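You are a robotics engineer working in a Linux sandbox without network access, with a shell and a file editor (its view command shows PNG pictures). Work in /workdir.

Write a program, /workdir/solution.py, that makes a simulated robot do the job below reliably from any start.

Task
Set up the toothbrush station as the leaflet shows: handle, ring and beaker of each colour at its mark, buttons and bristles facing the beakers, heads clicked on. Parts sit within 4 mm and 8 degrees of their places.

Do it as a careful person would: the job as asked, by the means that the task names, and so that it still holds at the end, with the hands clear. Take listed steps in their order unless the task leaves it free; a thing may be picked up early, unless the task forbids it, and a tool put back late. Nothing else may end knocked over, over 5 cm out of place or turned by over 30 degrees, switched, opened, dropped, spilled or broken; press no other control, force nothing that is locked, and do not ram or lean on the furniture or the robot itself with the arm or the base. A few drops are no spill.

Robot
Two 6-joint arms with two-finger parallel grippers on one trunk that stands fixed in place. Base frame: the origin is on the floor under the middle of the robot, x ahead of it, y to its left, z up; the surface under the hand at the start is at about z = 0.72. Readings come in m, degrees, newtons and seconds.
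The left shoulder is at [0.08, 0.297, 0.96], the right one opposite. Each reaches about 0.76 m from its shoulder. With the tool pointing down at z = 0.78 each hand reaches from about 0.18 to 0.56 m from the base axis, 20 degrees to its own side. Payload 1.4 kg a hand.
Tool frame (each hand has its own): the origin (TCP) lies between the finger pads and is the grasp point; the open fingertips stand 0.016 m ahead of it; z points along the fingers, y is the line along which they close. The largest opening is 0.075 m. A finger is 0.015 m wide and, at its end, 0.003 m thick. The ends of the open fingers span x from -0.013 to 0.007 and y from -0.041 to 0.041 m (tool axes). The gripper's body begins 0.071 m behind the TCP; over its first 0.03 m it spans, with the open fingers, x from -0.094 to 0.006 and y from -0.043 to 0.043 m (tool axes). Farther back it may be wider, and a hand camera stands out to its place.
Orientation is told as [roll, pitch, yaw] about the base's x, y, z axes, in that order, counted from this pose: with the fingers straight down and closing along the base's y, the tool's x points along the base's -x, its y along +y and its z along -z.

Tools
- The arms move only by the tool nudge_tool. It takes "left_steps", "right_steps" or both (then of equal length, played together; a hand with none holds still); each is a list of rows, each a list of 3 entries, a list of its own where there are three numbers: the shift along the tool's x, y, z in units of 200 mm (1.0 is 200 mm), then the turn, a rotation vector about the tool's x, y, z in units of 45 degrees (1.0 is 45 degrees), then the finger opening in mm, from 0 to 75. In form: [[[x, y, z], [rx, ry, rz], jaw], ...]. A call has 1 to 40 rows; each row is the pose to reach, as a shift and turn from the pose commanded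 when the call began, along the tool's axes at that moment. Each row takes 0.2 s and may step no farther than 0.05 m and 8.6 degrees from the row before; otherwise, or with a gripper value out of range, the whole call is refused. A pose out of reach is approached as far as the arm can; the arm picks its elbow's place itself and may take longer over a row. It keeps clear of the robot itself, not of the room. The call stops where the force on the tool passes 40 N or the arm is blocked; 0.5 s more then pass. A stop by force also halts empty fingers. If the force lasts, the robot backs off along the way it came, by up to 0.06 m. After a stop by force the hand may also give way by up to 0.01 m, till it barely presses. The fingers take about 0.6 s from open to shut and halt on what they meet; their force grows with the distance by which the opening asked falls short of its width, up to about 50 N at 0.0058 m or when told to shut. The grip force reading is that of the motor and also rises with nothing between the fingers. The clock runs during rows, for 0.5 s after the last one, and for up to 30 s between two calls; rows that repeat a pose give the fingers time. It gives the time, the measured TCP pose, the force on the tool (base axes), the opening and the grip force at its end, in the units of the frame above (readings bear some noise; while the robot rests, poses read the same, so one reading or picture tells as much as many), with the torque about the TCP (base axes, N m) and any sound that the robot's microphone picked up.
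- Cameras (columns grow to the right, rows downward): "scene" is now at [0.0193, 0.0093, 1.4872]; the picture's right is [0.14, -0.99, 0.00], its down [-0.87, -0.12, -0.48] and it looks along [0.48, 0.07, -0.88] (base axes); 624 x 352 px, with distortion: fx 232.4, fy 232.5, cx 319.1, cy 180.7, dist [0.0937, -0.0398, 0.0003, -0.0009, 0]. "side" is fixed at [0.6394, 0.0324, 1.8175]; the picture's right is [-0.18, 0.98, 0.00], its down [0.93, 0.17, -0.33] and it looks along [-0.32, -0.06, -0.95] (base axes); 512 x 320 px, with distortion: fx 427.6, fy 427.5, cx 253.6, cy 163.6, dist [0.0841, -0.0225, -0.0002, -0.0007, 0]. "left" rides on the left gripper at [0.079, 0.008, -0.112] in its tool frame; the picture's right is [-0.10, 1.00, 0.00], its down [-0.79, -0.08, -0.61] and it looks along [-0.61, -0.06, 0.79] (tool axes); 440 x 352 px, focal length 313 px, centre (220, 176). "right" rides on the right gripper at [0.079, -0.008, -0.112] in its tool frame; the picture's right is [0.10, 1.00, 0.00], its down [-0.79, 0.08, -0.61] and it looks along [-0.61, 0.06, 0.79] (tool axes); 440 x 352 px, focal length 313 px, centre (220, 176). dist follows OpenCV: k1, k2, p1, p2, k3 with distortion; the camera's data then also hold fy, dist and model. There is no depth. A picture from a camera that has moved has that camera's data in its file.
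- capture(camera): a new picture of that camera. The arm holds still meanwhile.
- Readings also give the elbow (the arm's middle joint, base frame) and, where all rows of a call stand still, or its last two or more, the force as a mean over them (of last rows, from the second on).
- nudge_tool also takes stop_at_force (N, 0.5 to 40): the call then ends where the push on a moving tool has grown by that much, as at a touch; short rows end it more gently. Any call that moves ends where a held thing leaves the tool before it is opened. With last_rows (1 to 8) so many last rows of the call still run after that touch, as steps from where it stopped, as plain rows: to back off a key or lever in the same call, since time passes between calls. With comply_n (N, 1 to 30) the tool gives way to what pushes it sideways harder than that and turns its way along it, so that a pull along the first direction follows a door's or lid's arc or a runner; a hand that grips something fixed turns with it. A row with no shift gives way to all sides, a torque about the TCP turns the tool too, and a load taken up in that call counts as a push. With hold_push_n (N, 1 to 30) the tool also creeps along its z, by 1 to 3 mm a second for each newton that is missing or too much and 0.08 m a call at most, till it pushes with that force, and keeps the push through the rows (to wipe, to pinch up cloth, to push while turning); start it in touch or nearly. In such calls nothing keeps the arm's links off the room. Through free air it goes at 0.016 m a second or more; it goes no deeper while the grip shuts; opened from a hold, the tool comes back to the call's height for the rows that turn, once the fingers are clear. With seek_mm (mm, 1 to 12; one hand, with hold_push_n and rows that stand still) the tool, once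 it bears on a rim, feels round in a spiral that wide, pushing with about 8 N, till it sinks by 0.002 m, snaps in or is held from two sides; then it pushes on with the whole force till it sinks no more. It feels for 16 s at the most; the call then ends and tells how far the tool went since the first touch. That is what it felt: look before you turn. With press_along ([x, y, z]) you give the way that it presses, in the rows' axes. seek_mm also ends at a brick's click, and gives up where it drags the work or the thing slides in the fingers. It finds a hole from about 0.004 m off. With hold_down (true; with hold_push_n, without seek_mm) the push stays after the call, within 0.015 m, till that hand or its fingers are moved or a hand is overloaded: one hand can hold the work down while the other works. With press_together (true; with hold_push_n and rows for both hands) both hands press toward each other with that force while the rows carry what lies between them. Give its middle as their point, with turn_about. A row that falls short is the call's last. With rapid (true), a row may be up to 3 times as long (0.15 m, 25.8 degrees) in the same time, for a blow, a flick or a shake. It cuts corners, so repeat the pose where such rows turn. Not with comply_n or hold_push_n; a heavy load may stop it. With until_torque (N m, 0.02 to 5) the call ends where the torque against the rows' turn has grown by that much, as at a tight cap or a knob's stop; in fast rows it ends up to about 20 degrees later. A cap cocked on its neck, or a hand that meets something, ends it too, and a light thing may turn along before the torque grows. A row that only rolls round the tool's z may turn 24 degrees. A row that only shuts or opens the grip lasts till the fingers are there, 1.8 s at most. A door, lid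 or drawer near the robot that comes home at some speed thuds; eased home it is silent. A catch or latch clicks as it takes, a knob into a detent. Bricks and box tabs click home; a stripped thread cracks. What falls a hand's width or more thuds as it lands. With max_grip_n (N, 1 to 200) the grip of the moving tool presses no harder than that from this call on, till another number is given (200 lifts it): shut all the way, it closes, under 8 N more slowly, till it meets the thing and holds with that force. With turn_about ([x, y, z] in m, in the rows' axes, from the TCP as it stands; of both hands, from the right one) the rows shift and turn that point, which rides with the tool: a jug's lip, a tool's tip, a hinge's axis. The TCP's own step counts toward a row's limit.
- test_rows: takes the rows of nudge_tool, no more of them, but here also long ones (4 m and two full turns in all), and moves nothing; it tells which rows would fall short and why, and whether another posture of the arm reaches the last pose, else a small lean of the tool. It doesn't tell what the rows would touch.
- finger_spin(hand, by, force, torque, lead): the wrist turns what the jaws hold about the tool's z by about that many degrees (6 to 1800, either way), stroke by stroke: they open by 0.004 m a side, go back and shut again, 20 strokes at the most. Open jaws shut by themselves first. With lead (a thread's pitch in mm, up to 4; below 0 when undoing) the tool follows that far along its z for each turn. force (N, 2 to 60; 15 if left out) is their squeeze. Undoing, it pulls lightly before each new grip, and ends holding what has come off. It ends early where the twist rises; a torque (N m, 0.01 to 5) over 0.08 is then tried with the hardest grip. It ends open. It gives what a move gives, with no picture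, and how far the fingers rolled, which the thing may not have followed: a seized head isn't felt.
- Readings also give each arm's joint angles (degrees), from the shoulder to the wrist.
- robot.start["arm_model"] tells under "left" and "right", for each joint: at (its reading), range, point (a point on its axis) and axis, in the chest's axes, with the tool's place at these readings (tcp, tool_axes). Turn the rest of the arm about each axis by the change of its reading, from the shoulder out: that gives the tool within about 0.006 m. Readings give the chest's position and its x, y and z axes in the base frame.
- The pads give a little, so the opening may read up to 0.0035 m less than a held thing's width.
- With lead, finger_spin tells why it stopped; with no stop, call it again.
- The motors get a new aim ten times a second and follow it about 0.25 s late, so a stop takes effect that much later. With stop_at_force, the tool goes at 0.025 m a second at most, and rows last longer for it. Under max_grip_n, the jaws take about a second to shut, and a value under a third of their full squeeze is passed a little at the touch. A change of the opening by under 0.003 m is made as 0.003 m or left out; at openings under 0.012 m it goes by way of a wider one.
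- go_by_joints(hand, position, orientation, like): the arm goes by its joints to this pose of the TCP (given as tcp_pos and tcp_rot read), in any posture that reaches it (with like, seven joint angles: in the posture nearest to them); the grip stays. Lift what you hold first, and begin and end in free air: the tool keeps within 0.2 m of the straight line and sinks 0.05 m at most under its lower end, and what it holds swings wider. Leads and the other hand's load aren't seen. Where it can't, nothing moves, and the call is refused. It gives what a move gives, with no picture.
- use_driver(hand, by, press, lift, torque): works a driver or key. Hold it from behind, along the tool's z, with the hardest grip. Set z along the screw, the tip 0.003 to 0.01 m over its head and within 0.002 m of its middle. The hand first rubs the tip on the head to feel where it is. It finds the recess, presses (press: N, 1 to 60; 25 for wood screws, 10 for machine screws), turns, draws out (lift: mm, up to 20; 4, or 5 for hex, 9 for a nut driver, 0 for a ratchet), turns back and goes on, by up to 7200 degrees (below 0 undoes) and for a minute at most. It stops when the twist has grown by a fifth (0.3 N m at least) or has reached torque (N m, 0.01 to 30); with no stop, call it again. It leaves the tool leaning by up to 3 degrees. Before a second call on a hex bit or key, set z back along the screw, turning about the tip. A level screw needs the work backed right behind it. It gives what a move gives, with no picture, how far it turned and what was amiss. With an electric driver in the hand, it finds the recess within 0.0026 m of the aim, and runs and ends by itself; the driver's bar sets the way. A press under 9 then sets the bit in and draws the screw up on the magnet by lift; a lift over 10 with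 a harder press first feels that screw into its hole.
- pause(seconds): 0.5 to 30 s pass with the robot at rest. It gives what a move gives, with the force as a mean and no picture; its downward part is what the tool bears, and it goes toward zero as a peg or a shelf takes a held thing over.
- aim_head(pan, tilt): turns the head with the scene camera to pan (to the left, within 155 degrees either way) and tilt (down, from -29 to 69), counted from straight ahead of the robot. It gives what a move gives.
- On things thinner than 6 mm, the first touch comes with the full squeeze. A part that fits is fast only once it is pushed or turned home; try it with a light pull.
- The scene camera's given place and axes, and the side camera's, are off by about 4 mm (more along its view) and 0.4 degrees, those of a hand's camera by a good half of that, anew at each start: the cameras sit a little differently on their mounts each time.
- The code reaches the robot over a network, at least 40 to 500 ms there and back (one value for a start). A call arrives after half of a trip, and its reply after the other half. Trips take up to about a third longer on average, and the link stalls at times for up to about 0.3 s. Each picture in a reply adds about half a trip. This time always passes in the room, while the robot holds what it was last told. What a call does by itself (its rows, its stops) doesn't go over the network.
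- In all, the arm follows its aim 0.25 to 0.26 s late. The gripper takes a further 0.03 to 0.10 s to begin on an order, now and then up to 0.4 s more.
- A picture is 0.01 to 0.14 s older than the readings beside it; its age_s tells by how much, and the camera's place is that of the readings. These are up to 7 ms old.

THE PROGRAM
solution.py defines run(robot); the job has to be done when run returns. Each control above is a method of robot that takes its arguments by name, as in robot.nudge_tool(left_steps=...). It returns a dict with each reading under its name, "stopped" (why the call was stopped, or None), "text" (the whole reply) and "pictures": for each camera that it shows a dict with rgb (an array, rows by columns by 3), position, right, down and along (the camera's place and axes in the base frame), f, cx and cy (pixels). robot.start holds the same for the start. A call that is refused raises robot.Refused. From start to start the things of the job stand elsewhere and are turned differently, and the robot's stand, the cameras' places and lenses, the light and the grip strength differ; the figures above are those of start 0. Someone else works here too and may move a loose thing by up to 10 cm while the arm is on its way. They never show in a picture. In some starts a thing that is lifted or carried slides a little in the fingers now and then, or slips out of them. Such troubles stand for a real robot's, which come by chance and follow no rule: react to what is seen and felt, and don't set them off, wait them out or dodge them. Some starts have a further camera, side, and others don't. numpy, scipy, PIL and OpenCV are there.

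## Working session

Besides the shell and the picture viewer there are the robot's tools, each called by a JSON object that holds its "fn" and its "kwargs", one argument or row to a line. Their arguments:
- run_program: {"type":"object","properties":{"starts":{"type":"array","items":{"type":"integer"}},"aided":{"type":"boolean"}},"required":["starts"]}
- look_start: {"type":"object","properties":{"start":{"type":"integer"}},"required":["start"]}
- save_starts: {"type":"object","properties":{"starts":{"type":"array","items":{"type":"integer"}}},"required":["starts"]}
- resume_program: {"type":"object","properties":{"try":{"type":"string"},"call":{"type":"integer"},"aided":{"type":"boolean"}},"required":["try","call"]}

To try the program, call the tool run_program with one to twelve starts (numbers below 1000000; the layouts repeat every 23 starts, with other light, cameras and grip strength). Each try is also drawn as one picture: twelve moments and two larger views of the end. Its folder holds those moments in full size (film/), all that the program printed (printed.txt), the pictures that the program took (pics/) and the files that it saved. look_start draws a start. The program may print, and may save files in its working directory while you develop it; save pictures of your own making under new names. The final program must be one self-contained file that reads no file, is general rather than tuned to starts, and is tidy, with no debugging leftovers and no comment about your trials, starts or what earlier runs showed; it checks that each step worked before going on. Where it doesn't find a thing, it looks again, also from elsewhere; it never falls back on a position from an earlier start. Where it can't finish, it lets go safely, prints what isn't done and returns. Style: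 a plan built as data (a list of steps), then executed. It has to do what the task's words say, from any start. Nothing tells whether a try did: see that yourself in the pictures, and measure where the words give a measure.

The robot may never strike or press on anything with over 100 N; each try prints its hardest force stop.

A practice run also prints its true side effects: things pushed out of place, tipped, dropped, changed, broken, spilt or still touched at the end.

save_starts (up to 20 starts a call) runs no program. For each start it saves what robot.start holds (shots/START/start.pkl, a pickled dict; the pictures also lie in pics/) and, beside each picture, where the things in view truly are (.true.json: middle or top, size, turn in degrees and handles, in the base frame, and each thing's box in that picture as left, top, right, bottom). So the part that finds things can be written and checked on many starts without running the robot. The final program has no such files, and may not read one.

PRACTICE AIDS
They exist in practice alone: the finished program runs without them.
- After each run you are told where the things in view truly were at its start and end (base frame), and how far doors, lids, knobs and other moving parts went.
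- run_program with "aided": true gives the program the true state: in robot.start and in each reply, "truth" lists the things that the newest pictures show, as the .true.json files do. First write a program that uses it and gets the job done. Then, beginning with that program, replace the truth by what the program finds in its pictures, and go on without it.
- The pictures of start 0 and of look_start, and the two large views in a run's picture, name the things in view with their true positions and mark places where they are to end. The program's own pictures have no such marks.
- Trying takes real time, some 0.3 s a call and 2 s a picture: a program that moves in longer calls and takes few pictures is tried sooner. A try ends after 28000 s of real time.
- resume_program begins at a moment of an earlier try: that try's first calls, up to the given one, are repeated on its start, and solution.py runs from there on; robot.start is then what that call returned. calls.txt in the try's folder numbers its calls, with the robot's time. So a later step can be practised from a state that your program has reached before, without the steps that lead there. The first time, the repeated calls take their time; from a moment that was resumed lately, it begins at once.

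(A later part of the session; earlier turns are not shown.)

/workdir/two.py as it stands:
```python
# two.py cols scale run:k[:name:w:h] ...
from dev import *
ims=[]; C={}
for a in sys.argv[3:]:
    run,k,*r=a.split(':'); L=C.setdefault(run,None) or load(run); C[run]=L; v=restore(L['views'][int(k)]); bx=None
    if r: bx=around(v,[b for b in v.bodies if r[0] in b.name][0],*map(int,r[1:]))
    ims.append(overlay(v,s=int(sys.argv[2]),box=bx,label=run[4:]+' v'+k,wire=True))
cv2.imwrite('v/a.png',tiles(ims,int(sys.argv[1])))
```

```bash
cd /workdir; cat src/f_cell.py src/h_base.py; rm -f v/a.png; python3 two.py 3 3 026_start40:33:orange:140:150 026_start40:34:orange:140:150 026_start40:35:orange:140:150 026_start40:39:orange:140:150 026_start40:32:orange:140:150 026_start40:38:orange:140:150
```

```text
# ---------------------------------------------------------------------------- the work cell

SEARCH_X, SEARCH_Y = (180, 820), (-620, 620)
MAP_CELL = 5.
STANDING = spread(sigmas(.7, 25, 6, 2.5))

Grip = collections.namedtuple('Grip', 'width opening squeeze pad heights tilts room')
Grip.__doc__ = """The point pad (tool x and z) takes the part's axis at one of the heights, with one
of the tilts. The fingers come opened by opening beyond the part's width, and like that much room."""

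Kind = collections.namedtuple('Kind', 'shape hand racked rims lean grip')
Kind.__doc__ = """hand is 0 for the left and 1 for the right, and racked the height up to which a rack
hides the part. On the way down to its seat it has to pass the rims, tipped by lean (degrees toward
x and y)."""

KINDS = {
    'handle': Kind(handle_shape, 0, 22, (24,), (-4, -4),
                   Grip(23.6, 20, 45, (-4, 4), (72, 78, 66), (34, 40, 46, 52), 6)),
    'ring': Kind(ring_shape, 0, 0, (27, 8.5), (0, 0),
                 Grip(18.2, 12, 25, (3, 14.4), (3,), (20, 28, 36, 12, 44, 4, -6), 3)),
    'head': Kind(head_shape, 0, 0, (18,), (0, 0),
                 Grip(13.4, 20, 45, (-2, 7), (16,), (36, 44, 52, 28, 60), 6)),
    'dispenser': Kind(dispenser_shape, 1, 22, (24,), (0, -5),
                      Grip(21.7, 18, 45, (-3, 7), (97,), (56, 62, 68, 74), 6)),
    'timer': Kind(timer_shape, 1, 14, (24,), (0, -5),
                  Grip(25.3, 18, 30, (-3, 8.5), (72,), (62, 68, 56, 74, 80), 6)),
    'beaker': Kind(beaker_shape, 1, 0, (6,), (0, 0),
                   Grip(52.3, 22, 25, (-5, 2), (58, 50), (40, 48, 32, 56, 24), 6)),
}


class Part(Body):
    """A part of the station; it is known once it has been found in a picture."""

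    def __init__(self, belief, kind, colour, shape):
        super().__init__(belief, None, np.eye(4), np.zeros(6), shape, f'{colour} {kind}'.strip())
        self.kind, self.colour = kind, colour
        self.known, self.placed = False, False
        self.has_front = kind in ('base', 'handle', 'head')

    @property
    def sunk(self):
        """Up to this height a rack may hide the part."""
        return KINDS[self.kind].racked or -np.inf if self.kind in KINDS and not self.parent else -np.inf


class Cell:
    """The robot and what it knows of the table."""

    def __init__(self, robot):
        self.robot, self.belief, self.attempt = robot, Belief(), 0
        self.time = 0
        self.arms = [Arm(self, 'left'), Arm(self, 'right')]
        self.base = Part(self.belief, 'base', '', base_shape())
        colours = dict(dispenser=('mint', 'orange'), timer=('sand',))
        self.parts = [Part(self.belief, name, colour, kind.shape(colour))
                      for name, kind in KINDS.items() for colour in colours.get(name, BRUSH_COLOURS)]
        self.trays = [Part(self.belief, 'tray', arm.name, tray_shape(hand))
                      for hand, arm in enumerate(self.arms)]
        self.trunk, self.earlier, self.snaps = trunk_solids(), [], 0
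        self.map_axes = [np.arange(*span, MAP_CELL) for span in (SEARCH_X, SEARCH_Y)]
        self.room = np.zeros([len(axis) for axis in self.map_axes])
        self.wall, self.brink = np.zeros((0, 3)), np.zeros((0, 2))

    def part(self, kind, colour):
        return next(part for part in self.parts if (part.kind, part.colour) == (kind, colour))

    def station(self):
        """The base and the handles in it, which show where it is when it is shaded or covered."""
        return [self.base] + [part for part in self.parts if part.kind == 'handle' and part.placed]

    def bodies(self):
        grippers = [body for arm in self.arms for body in (arm.palm, *arm.fingers)]
        return [part for part in (self.base, *self.trays, *self.parts) if part.known] + grippers

    def cloud(self, ignore):
        """Points on everything that is known."""
        return np.concatenate([self.wall] + [carry(body.pose, body.shape.cloud)
                                             for body in self.bodies() if body not in ignore])

    def call(self, control, **arguments):
        reply = getattr(self.robot, control)(**arguments)
        for arm in self.arms:
            arm.take(reply)
        self.time = reply['time_s']
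        self.snaps += 'snap' in reply['text'] or 'click' in reply['text']
        return reply

    def whim(self, count):
        """Random costs that make a repeated attempt choose other poses than the one before."""
        return np.random.default_rng(self.attempt).normal(size=count) * .6 * (self.attempt > 0)

    # -- looking

    def fit(self, view, body, extra):
        doubt = body.doubt(view.camera) + extra
        distance = np.linalg.norm(body.pose[:3, 3] - view.camera.pose[:3, 3])
        wide = np.sqrt(np.trace(doubt[3:, 3:])) * view.focal / distance > 2.5
        fit = view.track(body, view.search(body, doubt) if wide else np.zeros(6), doubt)
        fit.surprise = fit.small @ np.linalg.solve(doubt, fit.small)
        return fit

    def observe(self, view, body, leeway=None):
        """Measures a body in a picture: True if seen, False if missing, None if out of sight.

        leeway is the covariance of a motion that may have happened unnoticed.
        """
        fit = self.fit(view, body, spread(sigmas(.3, .3, .4, .4)))
        least = 100 if body in (self.base, *self.trays) else 12
        in_other_hand = isinstance(body.parent, Tool) and body.parent is not view.camera.parent
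        if leeway is not None and (fit.share < .7 or fit.surprise > 16):
            loose = self.fit(view, body, leeway + spread(sigmas(.3, .3, .4, .4)))
            gain = loose.share - fit.share
            if (loose.count >= max(1.5 * least, 28 * in_other_hand, .6 * fit.count) and loose.share > .75
                    and loose.surprise < 20 and (gain > .2 or fit.surprise > 16 and gain > -.03)):
                body.loosen(leeway)
                fit = loose
        if fit.count < least:
            return None
        if fit.share < .6 or fit.surprise > 40:
            return False
        self.belief.fuse(body.against(view.camera), fit.information, fit.pull)
        return True

    def leeway(self, part):
        """The covariance of what may happen to a part between two looks."""
        if isinstance(part, Fixture):
            return None
        if isinstance(part.parent, Tool):
            return spread(sigmas(0, 0, 0, 4)) + spread(np.array([.3 * DEG, 6 * DEG, .3 * DEG, 2, .1, 2]),
                                                       inverse(part.local))
        if part in (self.base, *self.trays):
            return spread(sigmas(.1, 4, 8, .2))
        return spread(sigmas(1.5, .3, .3, 1) if part.placed else sigmas(1, 12, 6, 2))

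    def look(self, arm, *parts):
        """Takes a picture and measures the base and the parts; tells for each if it was seen."""
        self.view = view = arm.capture()
        if self.base.known and not arm.balanced:
            pose = self.base.pose @ motion(view.search(self.base, self.base.doubt(view.camera)))
            white = view.balance(self.base, pose)
            if white is not None:
                arm.white = arm.white * white
        seen = {part: self.observe(view, part, self.leeway(part)) if part.known else None
                for part in dict.fromkeys((self.base, *parts))}
        arm.balanced |= bool(seen[self.base])
        return seen

    def detect(self, view, part):
        """Searches a whole picture for a part that stands on the table or on a tray."""
        places = grid(*self.map_axes, (TABLE + 4,))
        places = places[view.within(view.project(shift(z=part.shape.centre[2]), places), 0)]
        poses, best = frame(places) @ turn(-90), (0, None)
        merit = view.promise(part, poses)
        poses, merit = poses[merit > .1], merit[merit > .1]
        for earlier in self.earlier if len(poses) else ():
            merit += .6 * earlier.promise(part, poses)
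        for pose, promise in peaks(poses, merit, 3):
            part.restart(None, pose, STANDING)
            fit = self.fit(view, part, 0)
            pose = pose @ motion(fit.small)
            agreement = view.scores(part, pose, pose[None])[0]
            if fit.count >= 12 and fit.share > .6 and agreement > .4:
                best = max(best, (fit.share + agreement + promise, pose), key=lambda pair: pair[0])
        if best[0]:
            part.restart(None, upright(best[1]), STANDING)
            self.stand(part)
            part.known = bool(self.observe(view, part))
            view.bodies, view.maps = self.bodies(), {}
        return part.known

    def stand(self, part):
        """Takes in that a part stands upright on the table or on a tray."""
        pose = upright(part.pose)
        pose[2, 3] = TABLE + TRAY_FLOOR - (part.kind == 'ring')
        part.assume(None, pose, sigmas(.7, np.inf, np.inf, 2.5))

    def chart(self, view):
        """Maps the free room round each place, the table's near brink, and the leaflet behind."""
        wood = np.float32(likeness(view.rgb, 'wood') > .4)
        view.paint(wood, self.base.pose, Solid(None, box(*np.c_[self.base.shape.low - 8,
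                                                                self.base.shape.high + 8])), 1)
        bare = pick_pixels(wood, view.project(np.eye(4), grid(*self.map_axes, (TABLE,))))
        bare = cv2.medianBlur(np.uint8(bare > .5).reshape(self.room.shape), 3)
        xs, ys = self.map_axes
        farthest = (bare * xs[:, None]).max(0)
        self.wall = np.array([(x + 10, y, z) for x, y in zip(farthest[::2], ys[::2])
                              for z in TABLE + np.arange(0, 300, 15) if x > 500]).reshape(-1, 3)
        self.brink = np.c_[median_filter(np.where(bare, xs[:, None], xs[-1]).min(0), 25), ys]
        free = bare | (xs[:, None] < np.median(self.brink[:, 0]) + 15)
        self.room = MAP_CELL * (cv2.distanceTransform(free, cv2.DIST_L2, 5)
                                - cv2.distanceTransform(1 - free, cv2.DIST_L2, 5))
        self.earlier = [view.frozen()]

    def room_at(self, points):
        cells = (points[..., :2] - [SEARCH_X[0], SEARCH_Y[0]]) / MAP_CELL
        return pick_pixels(self.room, cells[..., ::-1], cv2.BORDER_REPLICATE)

    # -- searching

    def overview(self, pan=0., tilt=60.):
        """Finds the base roughly with the head's camera, and charts the table."""
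        for arm in self.arms:
            arm.park()
        self.call('aim_head', pan=pan, tilt=tilt)
        picture = self.robot.capture(camera='scene')['pictures']['scene']
        view = View(picture, Fixture(self.belief, None, picture_pose(picture)), WHITE, [])
        poses = frame(grid(np.arange(240, 700, 10), np.arange(-300, 300, 10), (TABLE,)))
        poses = (poses[:, None] @ turn(np.arange(0, 360, 8))).reshape(-1, 4, 4)
        self.base.known = False
        for pose, _ in peaks(poses, view.promise(self.base, poses), 1):
            self.base.restart(None, pose, spread(sigmas(.1, 5, 8, .5)))
            pose = pose @ motion(view.search(self.base, self.base.doubt(None)))
            self.base.restart(None, frame((*pose[:2, 3], TABLE)) @ turn(heading(pose)),
                              spread(sigmas(.1, 3, 7, .5)))
            self.base.known = True
            view.balance(self.base, self.base.pose)
            self.chart(view)
        return view

    def view_from_above(self, arm, point, swing=0., distance=340.):
        """Brings a hand's camera high over a point; swing turns it off the arm's own bearing."""
        outward = np.degrees(np.arctan2(point[1] - SHOULDER[1] * arm.side, point[0] - SHOULDER[0]))
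        return arm.visit(arm.vantages(
            np.array([point]), (distance, distance + 40), (45, 55, 65, 75, 85),
            lambda bearing, far, elevation: abs(wrap(bearing - outward - swing)) / 40
            + abs(elevation - 55) / 30 + far / 100, self.bodies()))

    def measure_base(self, arm, swings):
        """Looks at the base and at the hand's own fingers, which calibrates that arm."""
        seen = False
        for swing in swings:
            if self.view_from_above(arm, self.base.pose[:3, 3], swing * arm.side, 320.):
                look = self.look(arm, *self.station(), *arm.fingers)
                seen |= any(look[body] for body in self.station())
        return seen

    def search(self, arm, parts, spots):
        """Looks at one spot after another till all of the parts are found."""
        for x, y in spots:
            if all(part.known for part in parts):
                break
            if self.view_from_above(arm, np.array([x, y, TABLE + 30])):
                self.look(arm, *parts)
                for part in parts:
                    if not part.known:
                        self.detect(self.view, part)
                self.earlier.append(self.view.frozen())
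        return all(part.known for part in parts)

    def measure_tray(self, hand):
        """Places a tray by the parts in its rack, then measures it with all that lies on it."""
        arm, tray = self.arms[hand], self.trays[hand]
        parts = [part for part in self.parts if KINDS[part.kind].hand == hand]
        racked = [part.pose[:2, 3] for part in parts if part.kind in ('handle', 'dispenser')]
        tray.restart(None, shift(*np.mean(racked, 0), TABLE) @ turn(-90) @ shift(0, -RACK_Y[hand]),
                     spread(sigmas(.5, 2, 5, 2)))
        tray.known = True
        if self.view_from_above(arm, carry(tray.pose, np.array([[0., -70, 0]]))[0]):
            tray.known = self.look(arm, tray, *parts)[tray] is not False
# ---------------------------------------------------------------------------- moving the base

BASE_WEIGHT = 12.
BASE_RIM = np.r_[grid(np.linspace(-1, 1, 13), (-1, 1), (0,)),
                 grid((-1, 1), np.linspace(-1, 1, 5), (0,))] * np.r_[BASE_HALF, 0]

BLOCK_DEPTH = BASE_HALF[1] - BLOCK_FRONT

BaseGrip = collections.namedtuple('BaseGrip', 'local width lift borne point')
BaseGrip.__doc__ = """The hand lifts the base by lift or else draws it, and bears a share of its weight at a point."""
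BASE_GRIPS = (
    [BaseGrip(hand_pose((0, POCKET_Y, 35), yaw, tilt), BLOCK_DEPTH, 12, 1., (0, 8, 14))
     for tilt in (10, 0, 22, -12, 34) for yaw in (0, 180)]
    + [BaseGrip(hand_pose((x, POCKET_Y, 22), yaw, tilt) @ frame(-FINGERTIP), BLOCK_DEPTH, 0, .3, (x, 20, 14))
       for x in (-60, 60, -120, 120) for tilt in (15, 35, 55) for yaw in (0, 180)]
    + [BaseGrip(hand_pose((x, RECESS_Y, SEAT_Z), yaw, tilt) @ frame(-FINGERTIP), 24, 0, -.2, (0, 8, 14))
       for x in (0, -74, 74) for tilt in (20, 35, 50) for yaw in (90, 270)])


def on_table(places):
    """Poses of the base from rows of x, y and heading."""
    return shift(places[..., 0], places[..., 1], TABLE) @ turn(places[..., 2])


def comfort(cell, poses):
    """For poses of the base, how far the arms stay from their limits; far off they are softer."""
    worst = np.full(len(poses), 20.)
    for part in cell.parts:
        if abs(MARK_X[part.colour]) < 50:
            continue
        kind, (holder, seat) = KINDS[part.kind], holder_of(cell, part)
        seat = seat if holder is cell.base else holder_of(cell, holder)[1] @ seat
        yaws = (90,) if part.kind in ('handle', 'dispenser') else (70, 90, 110)
        tools = np.array([Grasp(part, kind.grip.heights[0], tilt, yaw).local
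                          for tilt in kind.grip.tilts[:4] for yaw in yaws])
        tools, arm = poses[:, None] @ seat @ shift(z=kind.rims[0]) @ tools, cell.arms[kind.hand]
        gaps = cell.trunk[0].distance(carry(tools, arm.palm.shape.corners[::3])).min(-1)
        worst = np.minimum(worst, np.minimum(joint_slack(arm.side, tools), gaps / 2).max(1))
    return worst - 12 * ramp(poses[:, 0, 3], 460, 560) - abs(wrap(heading(poses) + 90)) / 2


def base_route(cell):
    """Poses that lead the base to where both arms reach all seats; none if it is there already."""
    start = np.r_[cell.base.pose[:2, 3], heading(cell.base.pose)]

    def room(places):
        return cell.room_at(carry(on_table(places), BASE_RIM)).min(-1)

    goals = grid(np.arange(340, 570, 10), np.arange(-180, 181, 10), np.arange(-125, -54, 5))
    brink = np.median(cell.brink[:, 0])
    goals = goals[(room(goals) > 9) & (carry(on_table(goals), BASE_RIM)[..., 0].min(-1) > brink + 10)]
    ease = comfort(cell, on_table(np.r_[goals, [start]]))
    if ease[-1] >= min(ease.max() - 3, 12):
        return []
    goal = goals[np.argmax(ease[:-1] + np.minimum(room(goals), 25) / 8
                           - np.linalg.norm(goals[:, :2] - start[:2], axis=1) / 200)]
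    best = None, np.inf
    short = wrap(goal[2] - start[2])
    for swing in (short, short - 360 * np.sign(short)):
        end = np.r_[goal[:2], start[2] + swing]
        for via in [None, *grid(np.arange(max(330, brink + 80), 510, 15), goal[1] + np.arange(-45, 46, 5))]:
            keys = np.array([start, end] if via is None else
                            [start, np.r_[via, start[2]], np.r_[via, end[2]], end])
            along = np.r_[0, np.cumsum(np.linalg.norm(np.diff(keys, axis=0) * [1, 1, 2], axis=1))]
            steps = np.linspace(0, along[-1], int(along[-1] / 6) + 2)
            places = np.stack([np.interp(steps, along, column) for column in keys.T], 1)
            wanted = np.minimum(room(start) + steps / 5, 9)
            cost = along[-1] + 40 * (wanted - room(places)).max(initial=0) + places[:, 0].mean() / 2
            if cost < best[1]:
                best = on_table(places), cost
    return best[0]


def choose_base_grip(cell, route):
    """The arm and the grip that take the base farthest along a route, and how far that is."""
    best = None, 1
    for arm, (rank, grip) in itertools.product(cell.arms, enumerate(BASE_GRIPS)):
        tools = np.r_[[backed_off(route[0] @ grip.local, APPROACH)], shift(z=grip.lift) @ route @ grip.local]
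        slack = arm.slack(tools)
        count = np.argmin(np.r_[slack, 0] > 6) - 1
        merit = count * (1 if grip.lift else .2) + min(slack[:count + 2].min(), 25) / 10 - rank / 20
        if arm.held or count < 3 or merit < best[1]:
            continue
        with arm.other.imagined(arm.other.rest):
            gaps = arm.clearance(tools[:count + 1:2], grip.width + 26, (cell.base,), floor_height=-np.inf)
        if gaps.min() > 8:
            best = (arm, grip, count), merit
    if best[0] is None:
        raise Trouble('there is no clear grip on the base')
    return best[0]


def move_base(cell, route):
    """Carries the base by its block, or draws it by a wall, along as much of a route as it can."""
    base = cell.base
    arm, grip, count = choose_base_grip(cell, route)
    say('   base grip', arm.name, grip.width, count, len(route), route[count - 1][:2, 3], heading(route[count - 1]))
    arm.other.park()
    arm.travel(backed_off(base.pose @ grip.local, APPROACH), grip.width + 26)
    if not cell.look(arm)[base] or np.linalg.norm(base.pose[:3, 3] - route[0][:3, 3]) > 15:
        base.known = False
        raise Trouble('the base is no longer where it was')
    arm.move(backed_off(base.pose @ grip.local, 25), pace=8)
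    for _ in range(2):
        arm.settle(base.pose @ grip.local)
    arm.set_jaw(0, max_grip_n=200)
    say('   width', arm.width)
    if abs(arm.width - grip.width) < 5:
        base.attach(arm.tool)
        hand, point = inverse(base.local), carry(base.local, np.array([grip.point], float))[0]
        raised = [arm.pressing(shift(z=grip.lift) @ pose @ hand, grip.borne * BASE_WEIGHT * UP, point)
                  for pose in route[:count]]
        arm.follow(line(arm.command, raised[0], 5) + raised[1:] + raised[-1:] * 2)
        say('   carried', base.pose[:3, 3], heading(base.pose), lean(base.pose))
        lag = frame((route[count - 1] - base.pose)[:3, 3] * [1, 1, 0])
        arm.creep(arm.command_for(lag @ route[count - 1] @ hand), pace=3)
        arm.creep(arm.command_for(shift(z=TABLE - base.pose[2, 3]) @ upright(base.pose) @ hand), pace=3)
        say('   set', base.pose[:3, 3], heading(base.pose), lean(base.pose))
        base.restart(None, shift(*base.pose[:2, 3], TABLE) @ turn(heading(base.pose)),
                     spread(sigmas(.7, 3, 6, 2)))
    arm.set_jaw(grip.width + 20)
    arm.move(backed_off(arm.pose, APPROACH + 25), pace=8)
    if not cell.measure_base(arm, (0,)):
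        base.known = False
        raise Trouble('the base is not where it was set down')


def arrange_base(cell):
    """Turns the base to face the robot, within easy reach of both arms."""
    for _ in range(8):
        route = base_route(cell)
        if not len(route):
            return
        move_base(cell, route)
    raise Trouble('the base does not come within reach')
```

View /workdir/v/a.png

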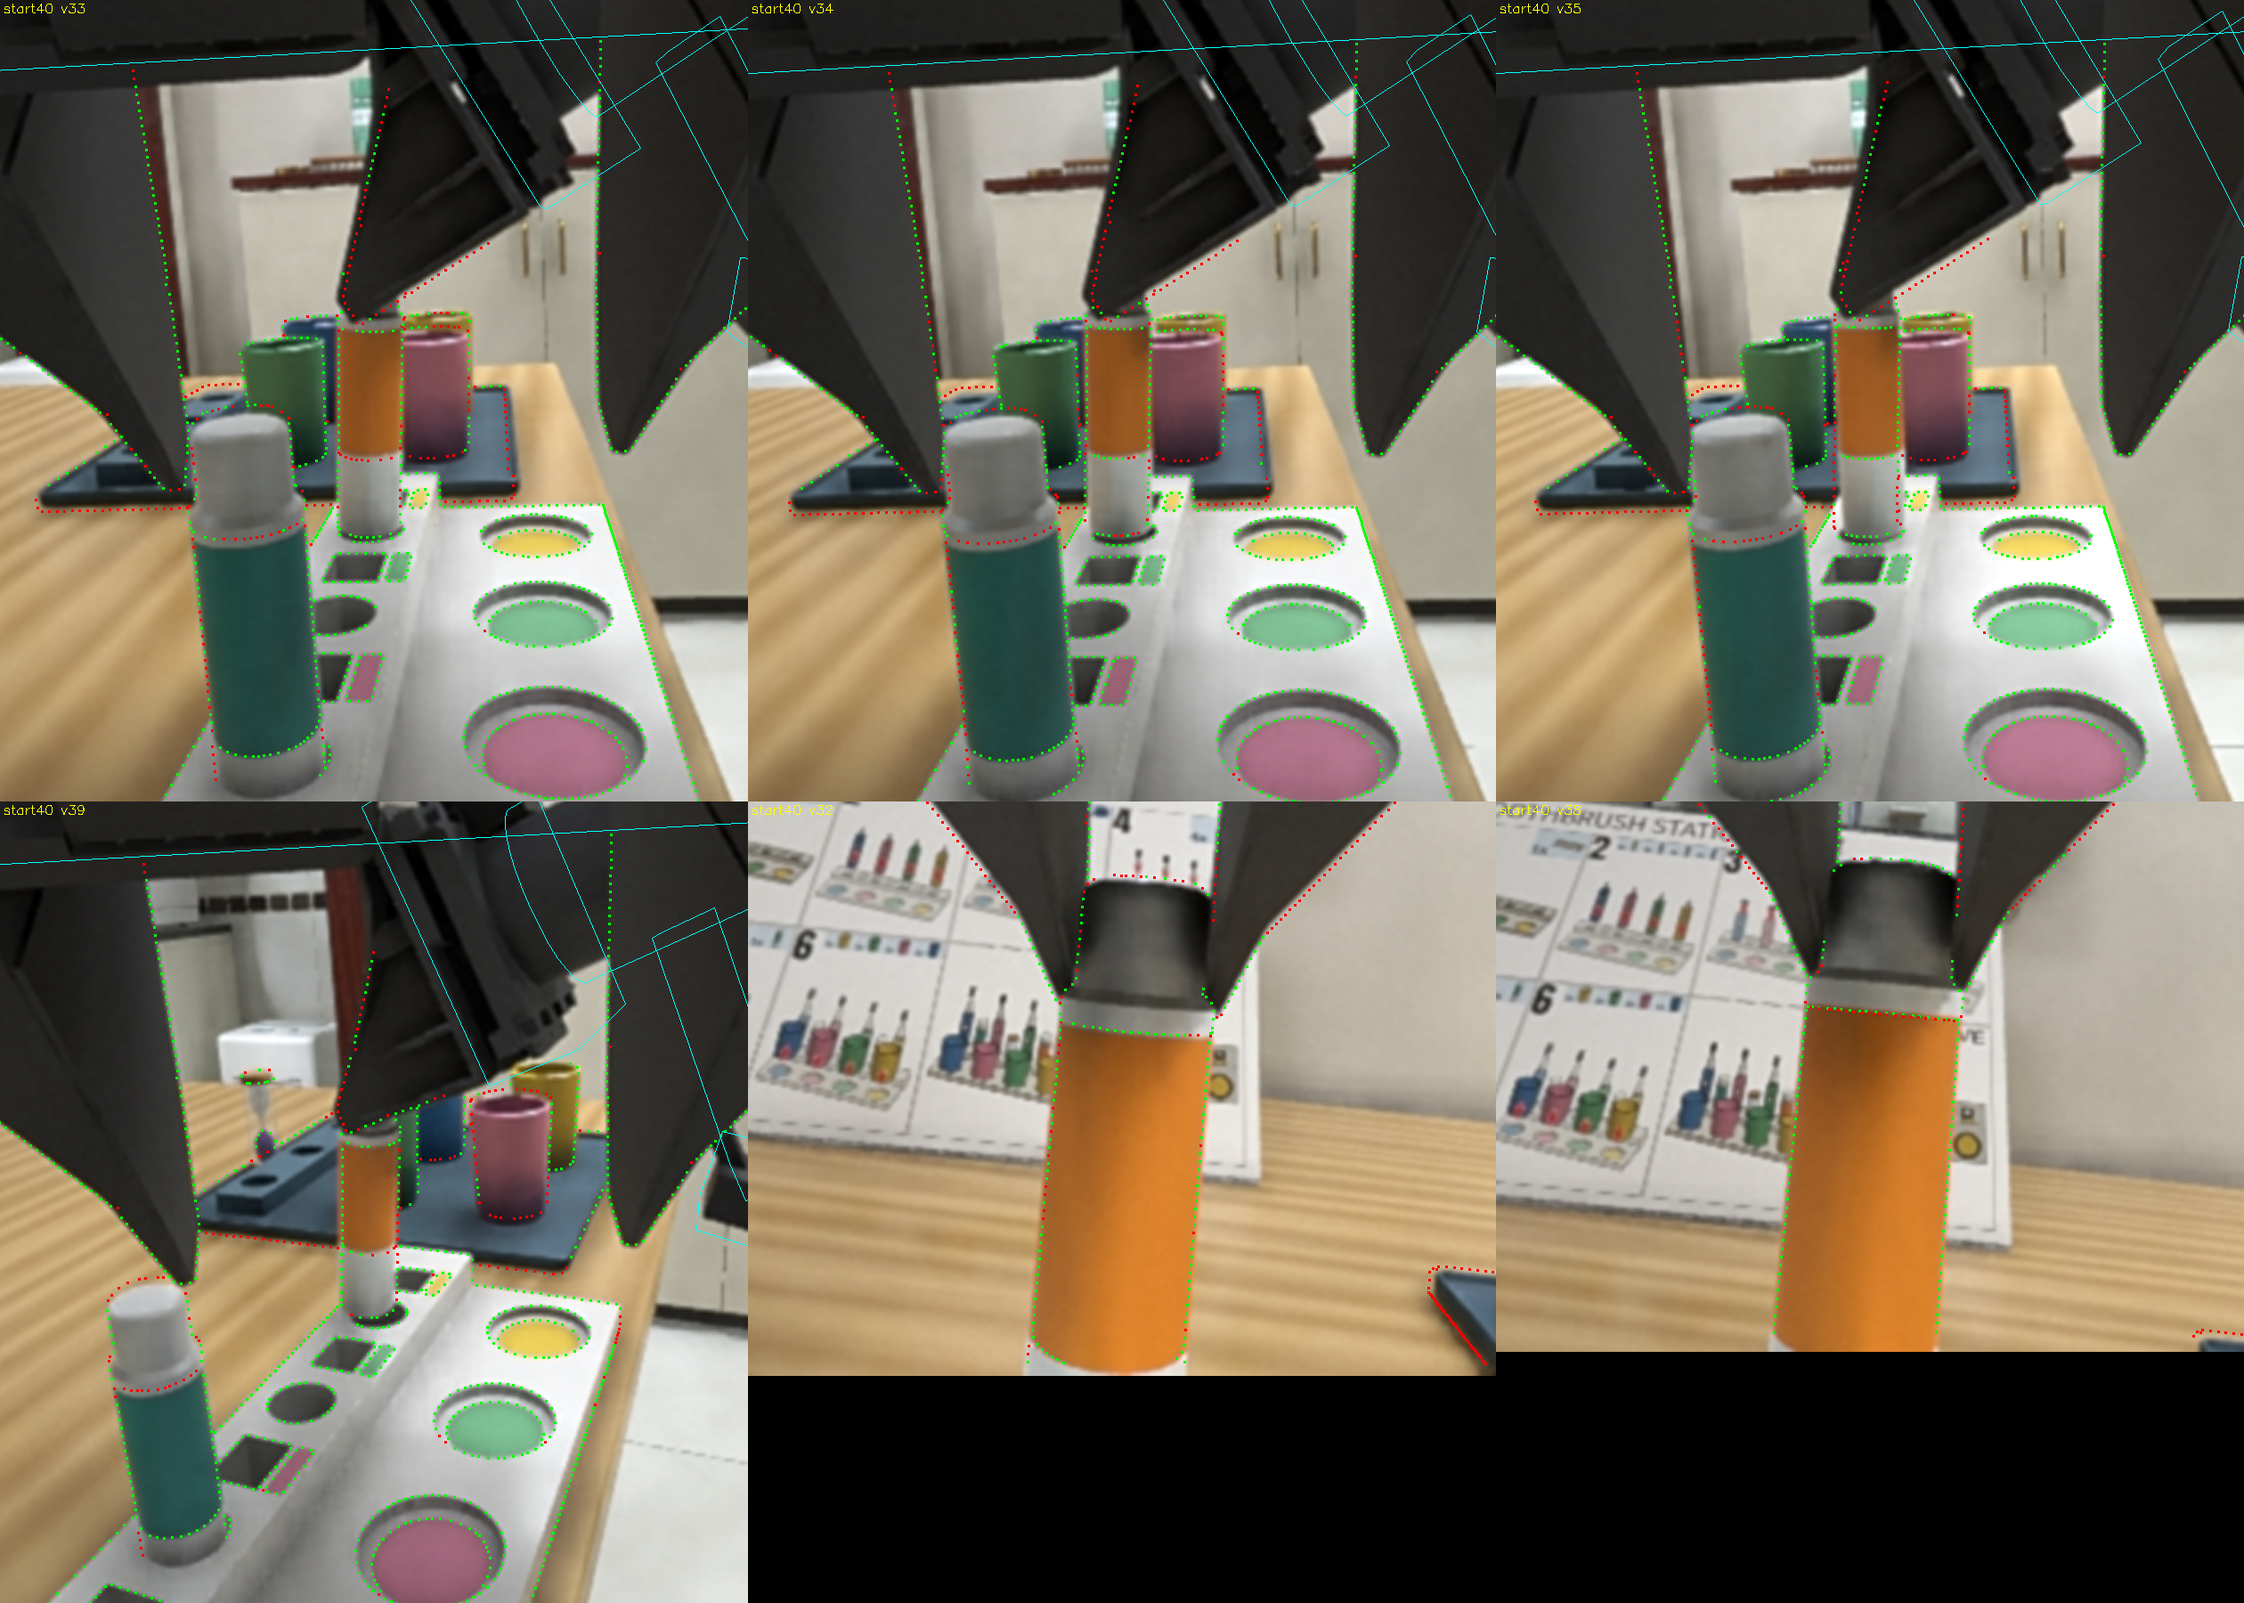

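```bash
cd /workdir; cat pecks.py; python3 pecks.py 023 | cut -c1-220 | tail -30; cat ed.py fails.py
```

```text
import sys,glob,re
for f in sorted(glob.glob(f'/workdir/runs/{sys.argv[1]}*/say.txt')):
    out=[]; cur=None
    for l in open(f):
        if l.startswith('== set in'): w=l.split(); cur=w[4][0]+w[5][:4]+('' if w[6]=='0' else w[6]); out.append([cur])
        if 'peck' in l:
            n=[float(x) for x in re.findall(r'-?\d+\.?\d*',l)]; out[-1].append(f'{n[0]:g},{n[1]:g}>{n[4]:.0f}')
    print(f.split('/')[-2],' | '.join(' '.join(o) for o in out if len(o)>1 and (len(sys.argv)<3 or any(k in o[0] for k in sys.argv[2:]))))
023_start24 bhand 0,0>19 | phand 0,0>19 | ghand 0,0>20 | yhand 0,0>18 | bring5 0,0>8 0,-1.3>8 0,1.3>8 1.3,0>8 -1.3,0>8 0,-2.6>8 1.3,-1.5>8 -1.3,-1.5>8 1.3,1.5>8 -1.3,1.5>8 0,2.6>8 | gring2 0,0>3 | yring 0,0>0 | ghead 0,0
023_start25 bhand 0,0>19 | phand 0,0>19 | ghand 0,0>19 | yhand 0,0>17 | bring 0,0>3 | pring 0,0>1 | gring 0,0>1 | yring 0,0>1 | bhead 0,0>18 0,-1.3>18 0,1.3>13 | phead 0,0>18 0,-1.3>18 0,1.3>17 1.3,0>17 -1.3,0>17 0,-2.6>
023_start26 bhand 0,0>18 | phand 0,0>18 | ghand 0,0>18 | yhand 0,0>18 | pring 0,0>3 | gring 0,0>8 0,-1.3>8 0,1.3>9 1.3,0>9 -1.3,0>8 0,-2.6>8 1.3,-1.5>8 -1.3,-1.5>8 1.3,1.5>8 -1.3,1.5>8 0,2.6>8 | gring1 0,0>8 0,-1.3>8 0,1
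023_start29 bhand 0,0>18 | phand 0,0>18 | ghand 0,0>19 | yhand 0,0>17 | bring 0,0>1 | pring 0,0>6 0,-1.3>1 | gring1 0,0>8 0,-1.3>-0 | yring 0,0>4 | odisp 0,0>14 | stime 0,0>16 | bbeak 0,0>20 0,-1.3>20 0,1.3>22 1.3,0>20 -
023_start30 bhand 0,0>19 | phand 0,0>18 | ghand 0,0>18 | yhand 0,0>19 | yhand1 0,0>20 | bring 0,0>2 | pring 0,0>2 | gring 0,0>4 | gring1 0,0>5 | gring2 0,0>5 0,-1.3>5 | gring3 0,0>-1 | yring1 0,0>6 0,-1.3>6 0,1.3>6 1.3,0
023_start33 bhand 0,0>18 | phand 0,0>17 | ghand 0,0>22 0,-1.3>22 0,1.3>18 | yhand 0,0>20 | bring 0,0>1 | pring 0,0>2 | gring 0,0>5 | yring 0,0>3 | bhead 0,0>12 | phead 0,0>16 0,-1.3>16 0,1.3>16 1.3,0>16 -1.3,0>16 0,-2.6>
023_start35 bhand 0,0>20 | phand 0,0>19 | ghand 0,0>21 | yhand 0,0>20 | bring 0,0>2 | pring 0,0>2 | gring 0,0>2 | yring 0,0>1 | bhead 0,0>13 | phead 0,0>17 0,-1.3>17 0,1.3>13 | ghead 0,0>17 0,-1.3>16 0,1.3>17 1.3,0>17 -1
023_start37 bhand 0,0>19 | phand 0,0>20 | ghand 0,0>18 | yhand 0,0>19 | bring 0,0>1 | pring 0,0>2 | gring 0,0>2 | yring 0,0>3 | bhead 0,0>12 | phead 0,0>30 0,-1.3>30 0,1.3>33 1.3,0>31 -1.3,0>33 0,-2.6>30 1.3,-1.5>33 -1.3
023_start38 bhand 0,0>19 | phand 0,0>19 | ghand 0,0>17 | yhand 0,0>18 | bring1 0,0>6 0,-1.3>1 | pring 0,0>-0 | gring 0,0>26 0,-1.3>26 0,1.3>27 1.3,0>27 -1.3,0>27 0,-2.6>27 1.3,-1.5>26 -1.3,-1.5>26 1.3,1.5>26 -1.3,1.5>26 
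023_start40 bhand 0,0>22 0,-1.3>19 | phand 0,0>20 | ghand 0,0>23 0,-1.3>23 0,1.3>19 | yhand 0,0>20 | bring3 0,0>2 | pring 0,0>8 0,-1.3>8 0,1.3>1 | gring2 0,0>23 0,-1.3>23 0,1.3>13 1.3,0>-2 | yring 0,0>0 | bhead 0,0>18 0,
023_start42 bhand 0,0>21 0,-1.3>20 | phand 0,0>19 | ghand 0,0>22 0,-1.3>21 | yhand 0,0>18 | bring 0,0>1 | pring 0,0>1 | odisp1 0,0>24 0,-1.3>13 | bbeak 0,0>28 0,-1.3>28 0,1.3>28 1.3,0>27 -1.3,0>27 0,-2.6>27 1.3,-1.5>26 -
023_start45 bhand 0,0>18 | phand 0,0>18 | ghand 0,0>19 | yhand 0,0>18 | bring 0,0>3 | pring 0,0>1 | gring 0,0>1 | yring 0,0>3 | bhead 0,0>12 | phead 0,0>12 | ghead 0,0>13 | yhead 0,0>11 | odisp 0,0>22 0,-1.3>22 0,1.3>22 
def sub(path, old, new):
    s=open(path).read(); assert s.count(old)==1,(path,s.count(old),old[:60]); open(path,'w').write(s.replace(old,new))
def cut(path, a, b, new):
    s=open(path).read(); i=s.index(a); j=s.index(b,i) if b else len(s); open(path,'w').write(s[:i]+new+s[j:])
A,B,C,D,E,F,G,H,I=['/workdir/src/'+n+'.py' for n in 'a_geometry b_shapes c_belief d_vision e_arm f_cell g_work h_base i_plan'.split()]
import sys,glob,re,itertools
for f in sorted(glob.glob(f'/workdir/runs/{sys.argv[1]}*/say.txt')):
    out=[]
    for l in open(f):
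        if l.startswith('!'):
            l=l.strip()[2:].replace('set in the ','').replace('turn the base to the front','base -'); w=l.split(); 
            out.append((w[0][0]+w[1][:4],' '.join(x for x in w[2:-1] if x not in('the',w[0],w[1],'is'))[:26],w[-1]))
        elif 'STOPPED' in l or 'thud' in l or 'Traceback' in l: out.append(('*',l.strip()[:60],''))
    print(f.split('/')[-2][9:],'::',' | '.join(f'{k[0]} {k[1]} {g[0][2]}'+(f' x{len(g)}' if len(g)>1 else '') for k,g in((k,list(g)) for k,g in itertools.groupby(out,lambda o:o[:2]))))
```

```bash
cd /workdir; cat src/c_belief.py | sed -n 1,170p
```

```text
# ---------------------------------------------------------------------------- estimation

def spread(deviations, axes=np.eye(4)):
    """The covariance of a small motion whose deviations are given in other axes."""
    root = adjoint(axes) * deviations
    return root @ root.T


class Belief:
    """An error-state Kalman filter over the arms' errors and the poses of all bodies."""

    def __init__(self, size=400):
        self.error, self.covariance = np.zeros(size), np.zeros((size, size))
        self.used, self.members = 0, []

    def claim(self, member, deviations):
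        slot = slice(self.used, self.used + len(deviations))
        self.used = slot.stop
        self.covariance[slot, slot] = np.diag(np.square(deviations))
        self.members.append(member)
        return slot

    def fuse(self, sensitivity, information, pull):
        """Takes in a measurement of sensitivity @ error, given in information form."""
        cross = self.covariance @ sensitivity.T
        gain = cross @ np.linalg.inv(np.eye(len(pull)) + information @ sensitivity @ cross)
        self.covariance -= gain @ information @ cross.T
        self.covariance = (self.covariance + self.covariance.T) / 2
        change = gain @ pull
        for member in self.members:
            member.correct(change[member.slot])


class Body:
    """A rigid body whose pose is estimated relative to a parent (None is the room)."""

    known, sunk = True, -np.inf

    def __init__(self, belief, parent, local, deviations, shape=None, name=''):
        self.belief, self.parent, self.local, self.shape, self.name = (belief, parent, local,
                                                                       shape, name)
        self.slot = belief.claim(self, deviations)

    @property
    def pose(self):
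        return self.parent.pose @ self.local if self.parent else self.local

    def correct(self, change):
        self.local = self.local @ motion(change)

    def sensitivity(self):
        """How the filter's errors move this body, as twists in the room's axes."""
        twists = self.parent.sensitivity() if self.parent else np.zeros((6, len(self.belief.error)))
        twists[:, self.slot] += adjoint(self.pose)
        return twists

    def against(self, other):
        """How the filter's errors move this body relative to another, in its own axes."""
        twists = self.sensitivity() - (other.sensitivity() if other else 0)
        return adjoint(inverse(self.pose)) @ twists

    def doubt(self, other):
        sensitivity = self.against(other)
        return sensitivity @ self.belief.covariance @ sensitivity.T

    def loosen(self, doubt):
        """Allows for an unknown motion with this covariance."""
        self.belief.covariance[self.slot, self.slot] += doubt

    def attach(self, parent):
        """Lets the body move with another parent from now on."""
        change = np.eye(len(self.belief.error))
        change[self.slot] = self.against(parent)
        self.belief.covariance = change @ self.belief.covariance @ change.T
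        self.local = inverse(parent.pose) @ self.pose if parent else self.pose
        self.parent = parent

    def restart(self, parent, local, doubt):
        """Forgets what was known about the body."""
        self.parent, self.local = parent, local
        self.belief.covariance[self.slot], self.belief.covariance[:, self.slot] = 0, 0
        self.loosen(doubt)

    def assume(self, other, pose, deviations):
        """Takes in that the body is at pose; axes with an infinite deviation stay free."""
        information = np.diag(1 / np.square(deviations))
        self.belief.fuse(self.against(other), information, information @ between(self.pose, pose))


class Tool:
    """Where a hand truly is: its reading, bent by joint offsets, sag and the stand's error."""

    OFFSETS, SAG, STAND, PLAY = slice(0, 6), slice(6, 12), slice(12, 18), slice(18, 24)
    PLAY_SIZE = np.array([.15 * DEG] * 3 + [.7] * 3)
    PLAY_LENGTH = 90.

    def __init__(self, belief, side, reading):
        self.belief, self.side, self.reading, self.parent = belief, side, reading, None
        self.errors = np.zeros(24)
        self.slot = belief.claim(self, np.r_[np.array([1.2, 1.2, 1.2, 2.5, 2.5, 2.5]) * DEG,
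                                             np.array([0, .1, .2, 1.2, 1.5, .5]) * DEG,
                                             [1.2 * DEG] * 3, [6.] * 3, self.PLAY_SIZE])
        self.stand = frame(SHOULDER * [1, side, 1])
        self.pose = self.true_pose(reading)

    def true_pose(self, reading):
        _, points, axes = solve_arm(self.side, reading)
        torques = gravity_torques(reading, points, axes)
        bends = self.errors[self.OFFSETS] + self.errors[self.SAG] * torques
        joints = frame(points, rotation(axes * bends[..., None])) @ frame(-points)
        pose = reading @ motion(self.errors[self.PLAY])
        for joint in reversed(range(6)):
            pose = joints[..., joint, :, :] @ pose
        return self.stand @ motion(self.errors[self.STAND]) @ inverse(self.stand) @ pose

    def reading_for(self, pose):
        """The reading at which the hand truly is at pose."""
        reading = pose
        for _ in range(4):
            reading = reading @ inverse(self.true_pose(reading)) @ pose
        return reading

    def correct(self, change):
        self.errors = self.errors + change
        self.pose = self.true_pose(self.reading)

    def sensitivity(self):
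        _, points, axes = solve_arm(self.side, self.reading)
        joints = np.c_[axes, np.cross(points, axes)].T
        twists = np.zeros((6, len(self.belief.error)))
        twists[:, self.slot] = np.c_[joints, joints * gravity_torques(self.reading, points, axes),
                                     adjoint(self.stand), adjoint(self.pose)]
        return twists

    def read(self, reading):
        """Follows a new reading; the part of the error that no model explains fades on the way."""
        way = between(self.reading, reading)
        way = np.linalg.norm(way[3:]) + 200 * np.linalg.norm(way[:3])
        self.reading = reading
        self.fade(np.exp(-way / self.PLAY_LENGTH))

    def fade(self, kept, size=1.):
        play = slice(self.slot.start + self.PLAY.start, self.slot.stop)
        covariance = self.belief.covariance
        covariance[play] *= kept
        covariance[:, play] *= kept
        covariance[play, play] += np.diag((1 - kept ** 2) * (size * self.PLAY_SIZE) ** 2)
        self.errors[self.PLAY] *= kept
        self.pose = self.true_pose(self.reading)


class Fixture(Body):
    """A body that sits at an exactly known pose on its parent."""

    def __init__(self, belief, parent, local, shape=None, name=''):
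        self.belief, self.parent, self.local, self.shape, self.name = (belief, parent, local,
                                                                       shape, name)

    def sensitivity(self):
        return self.parent.sensitivity() if self.parent else np.zeros((6, len(self.belief.error)))
```

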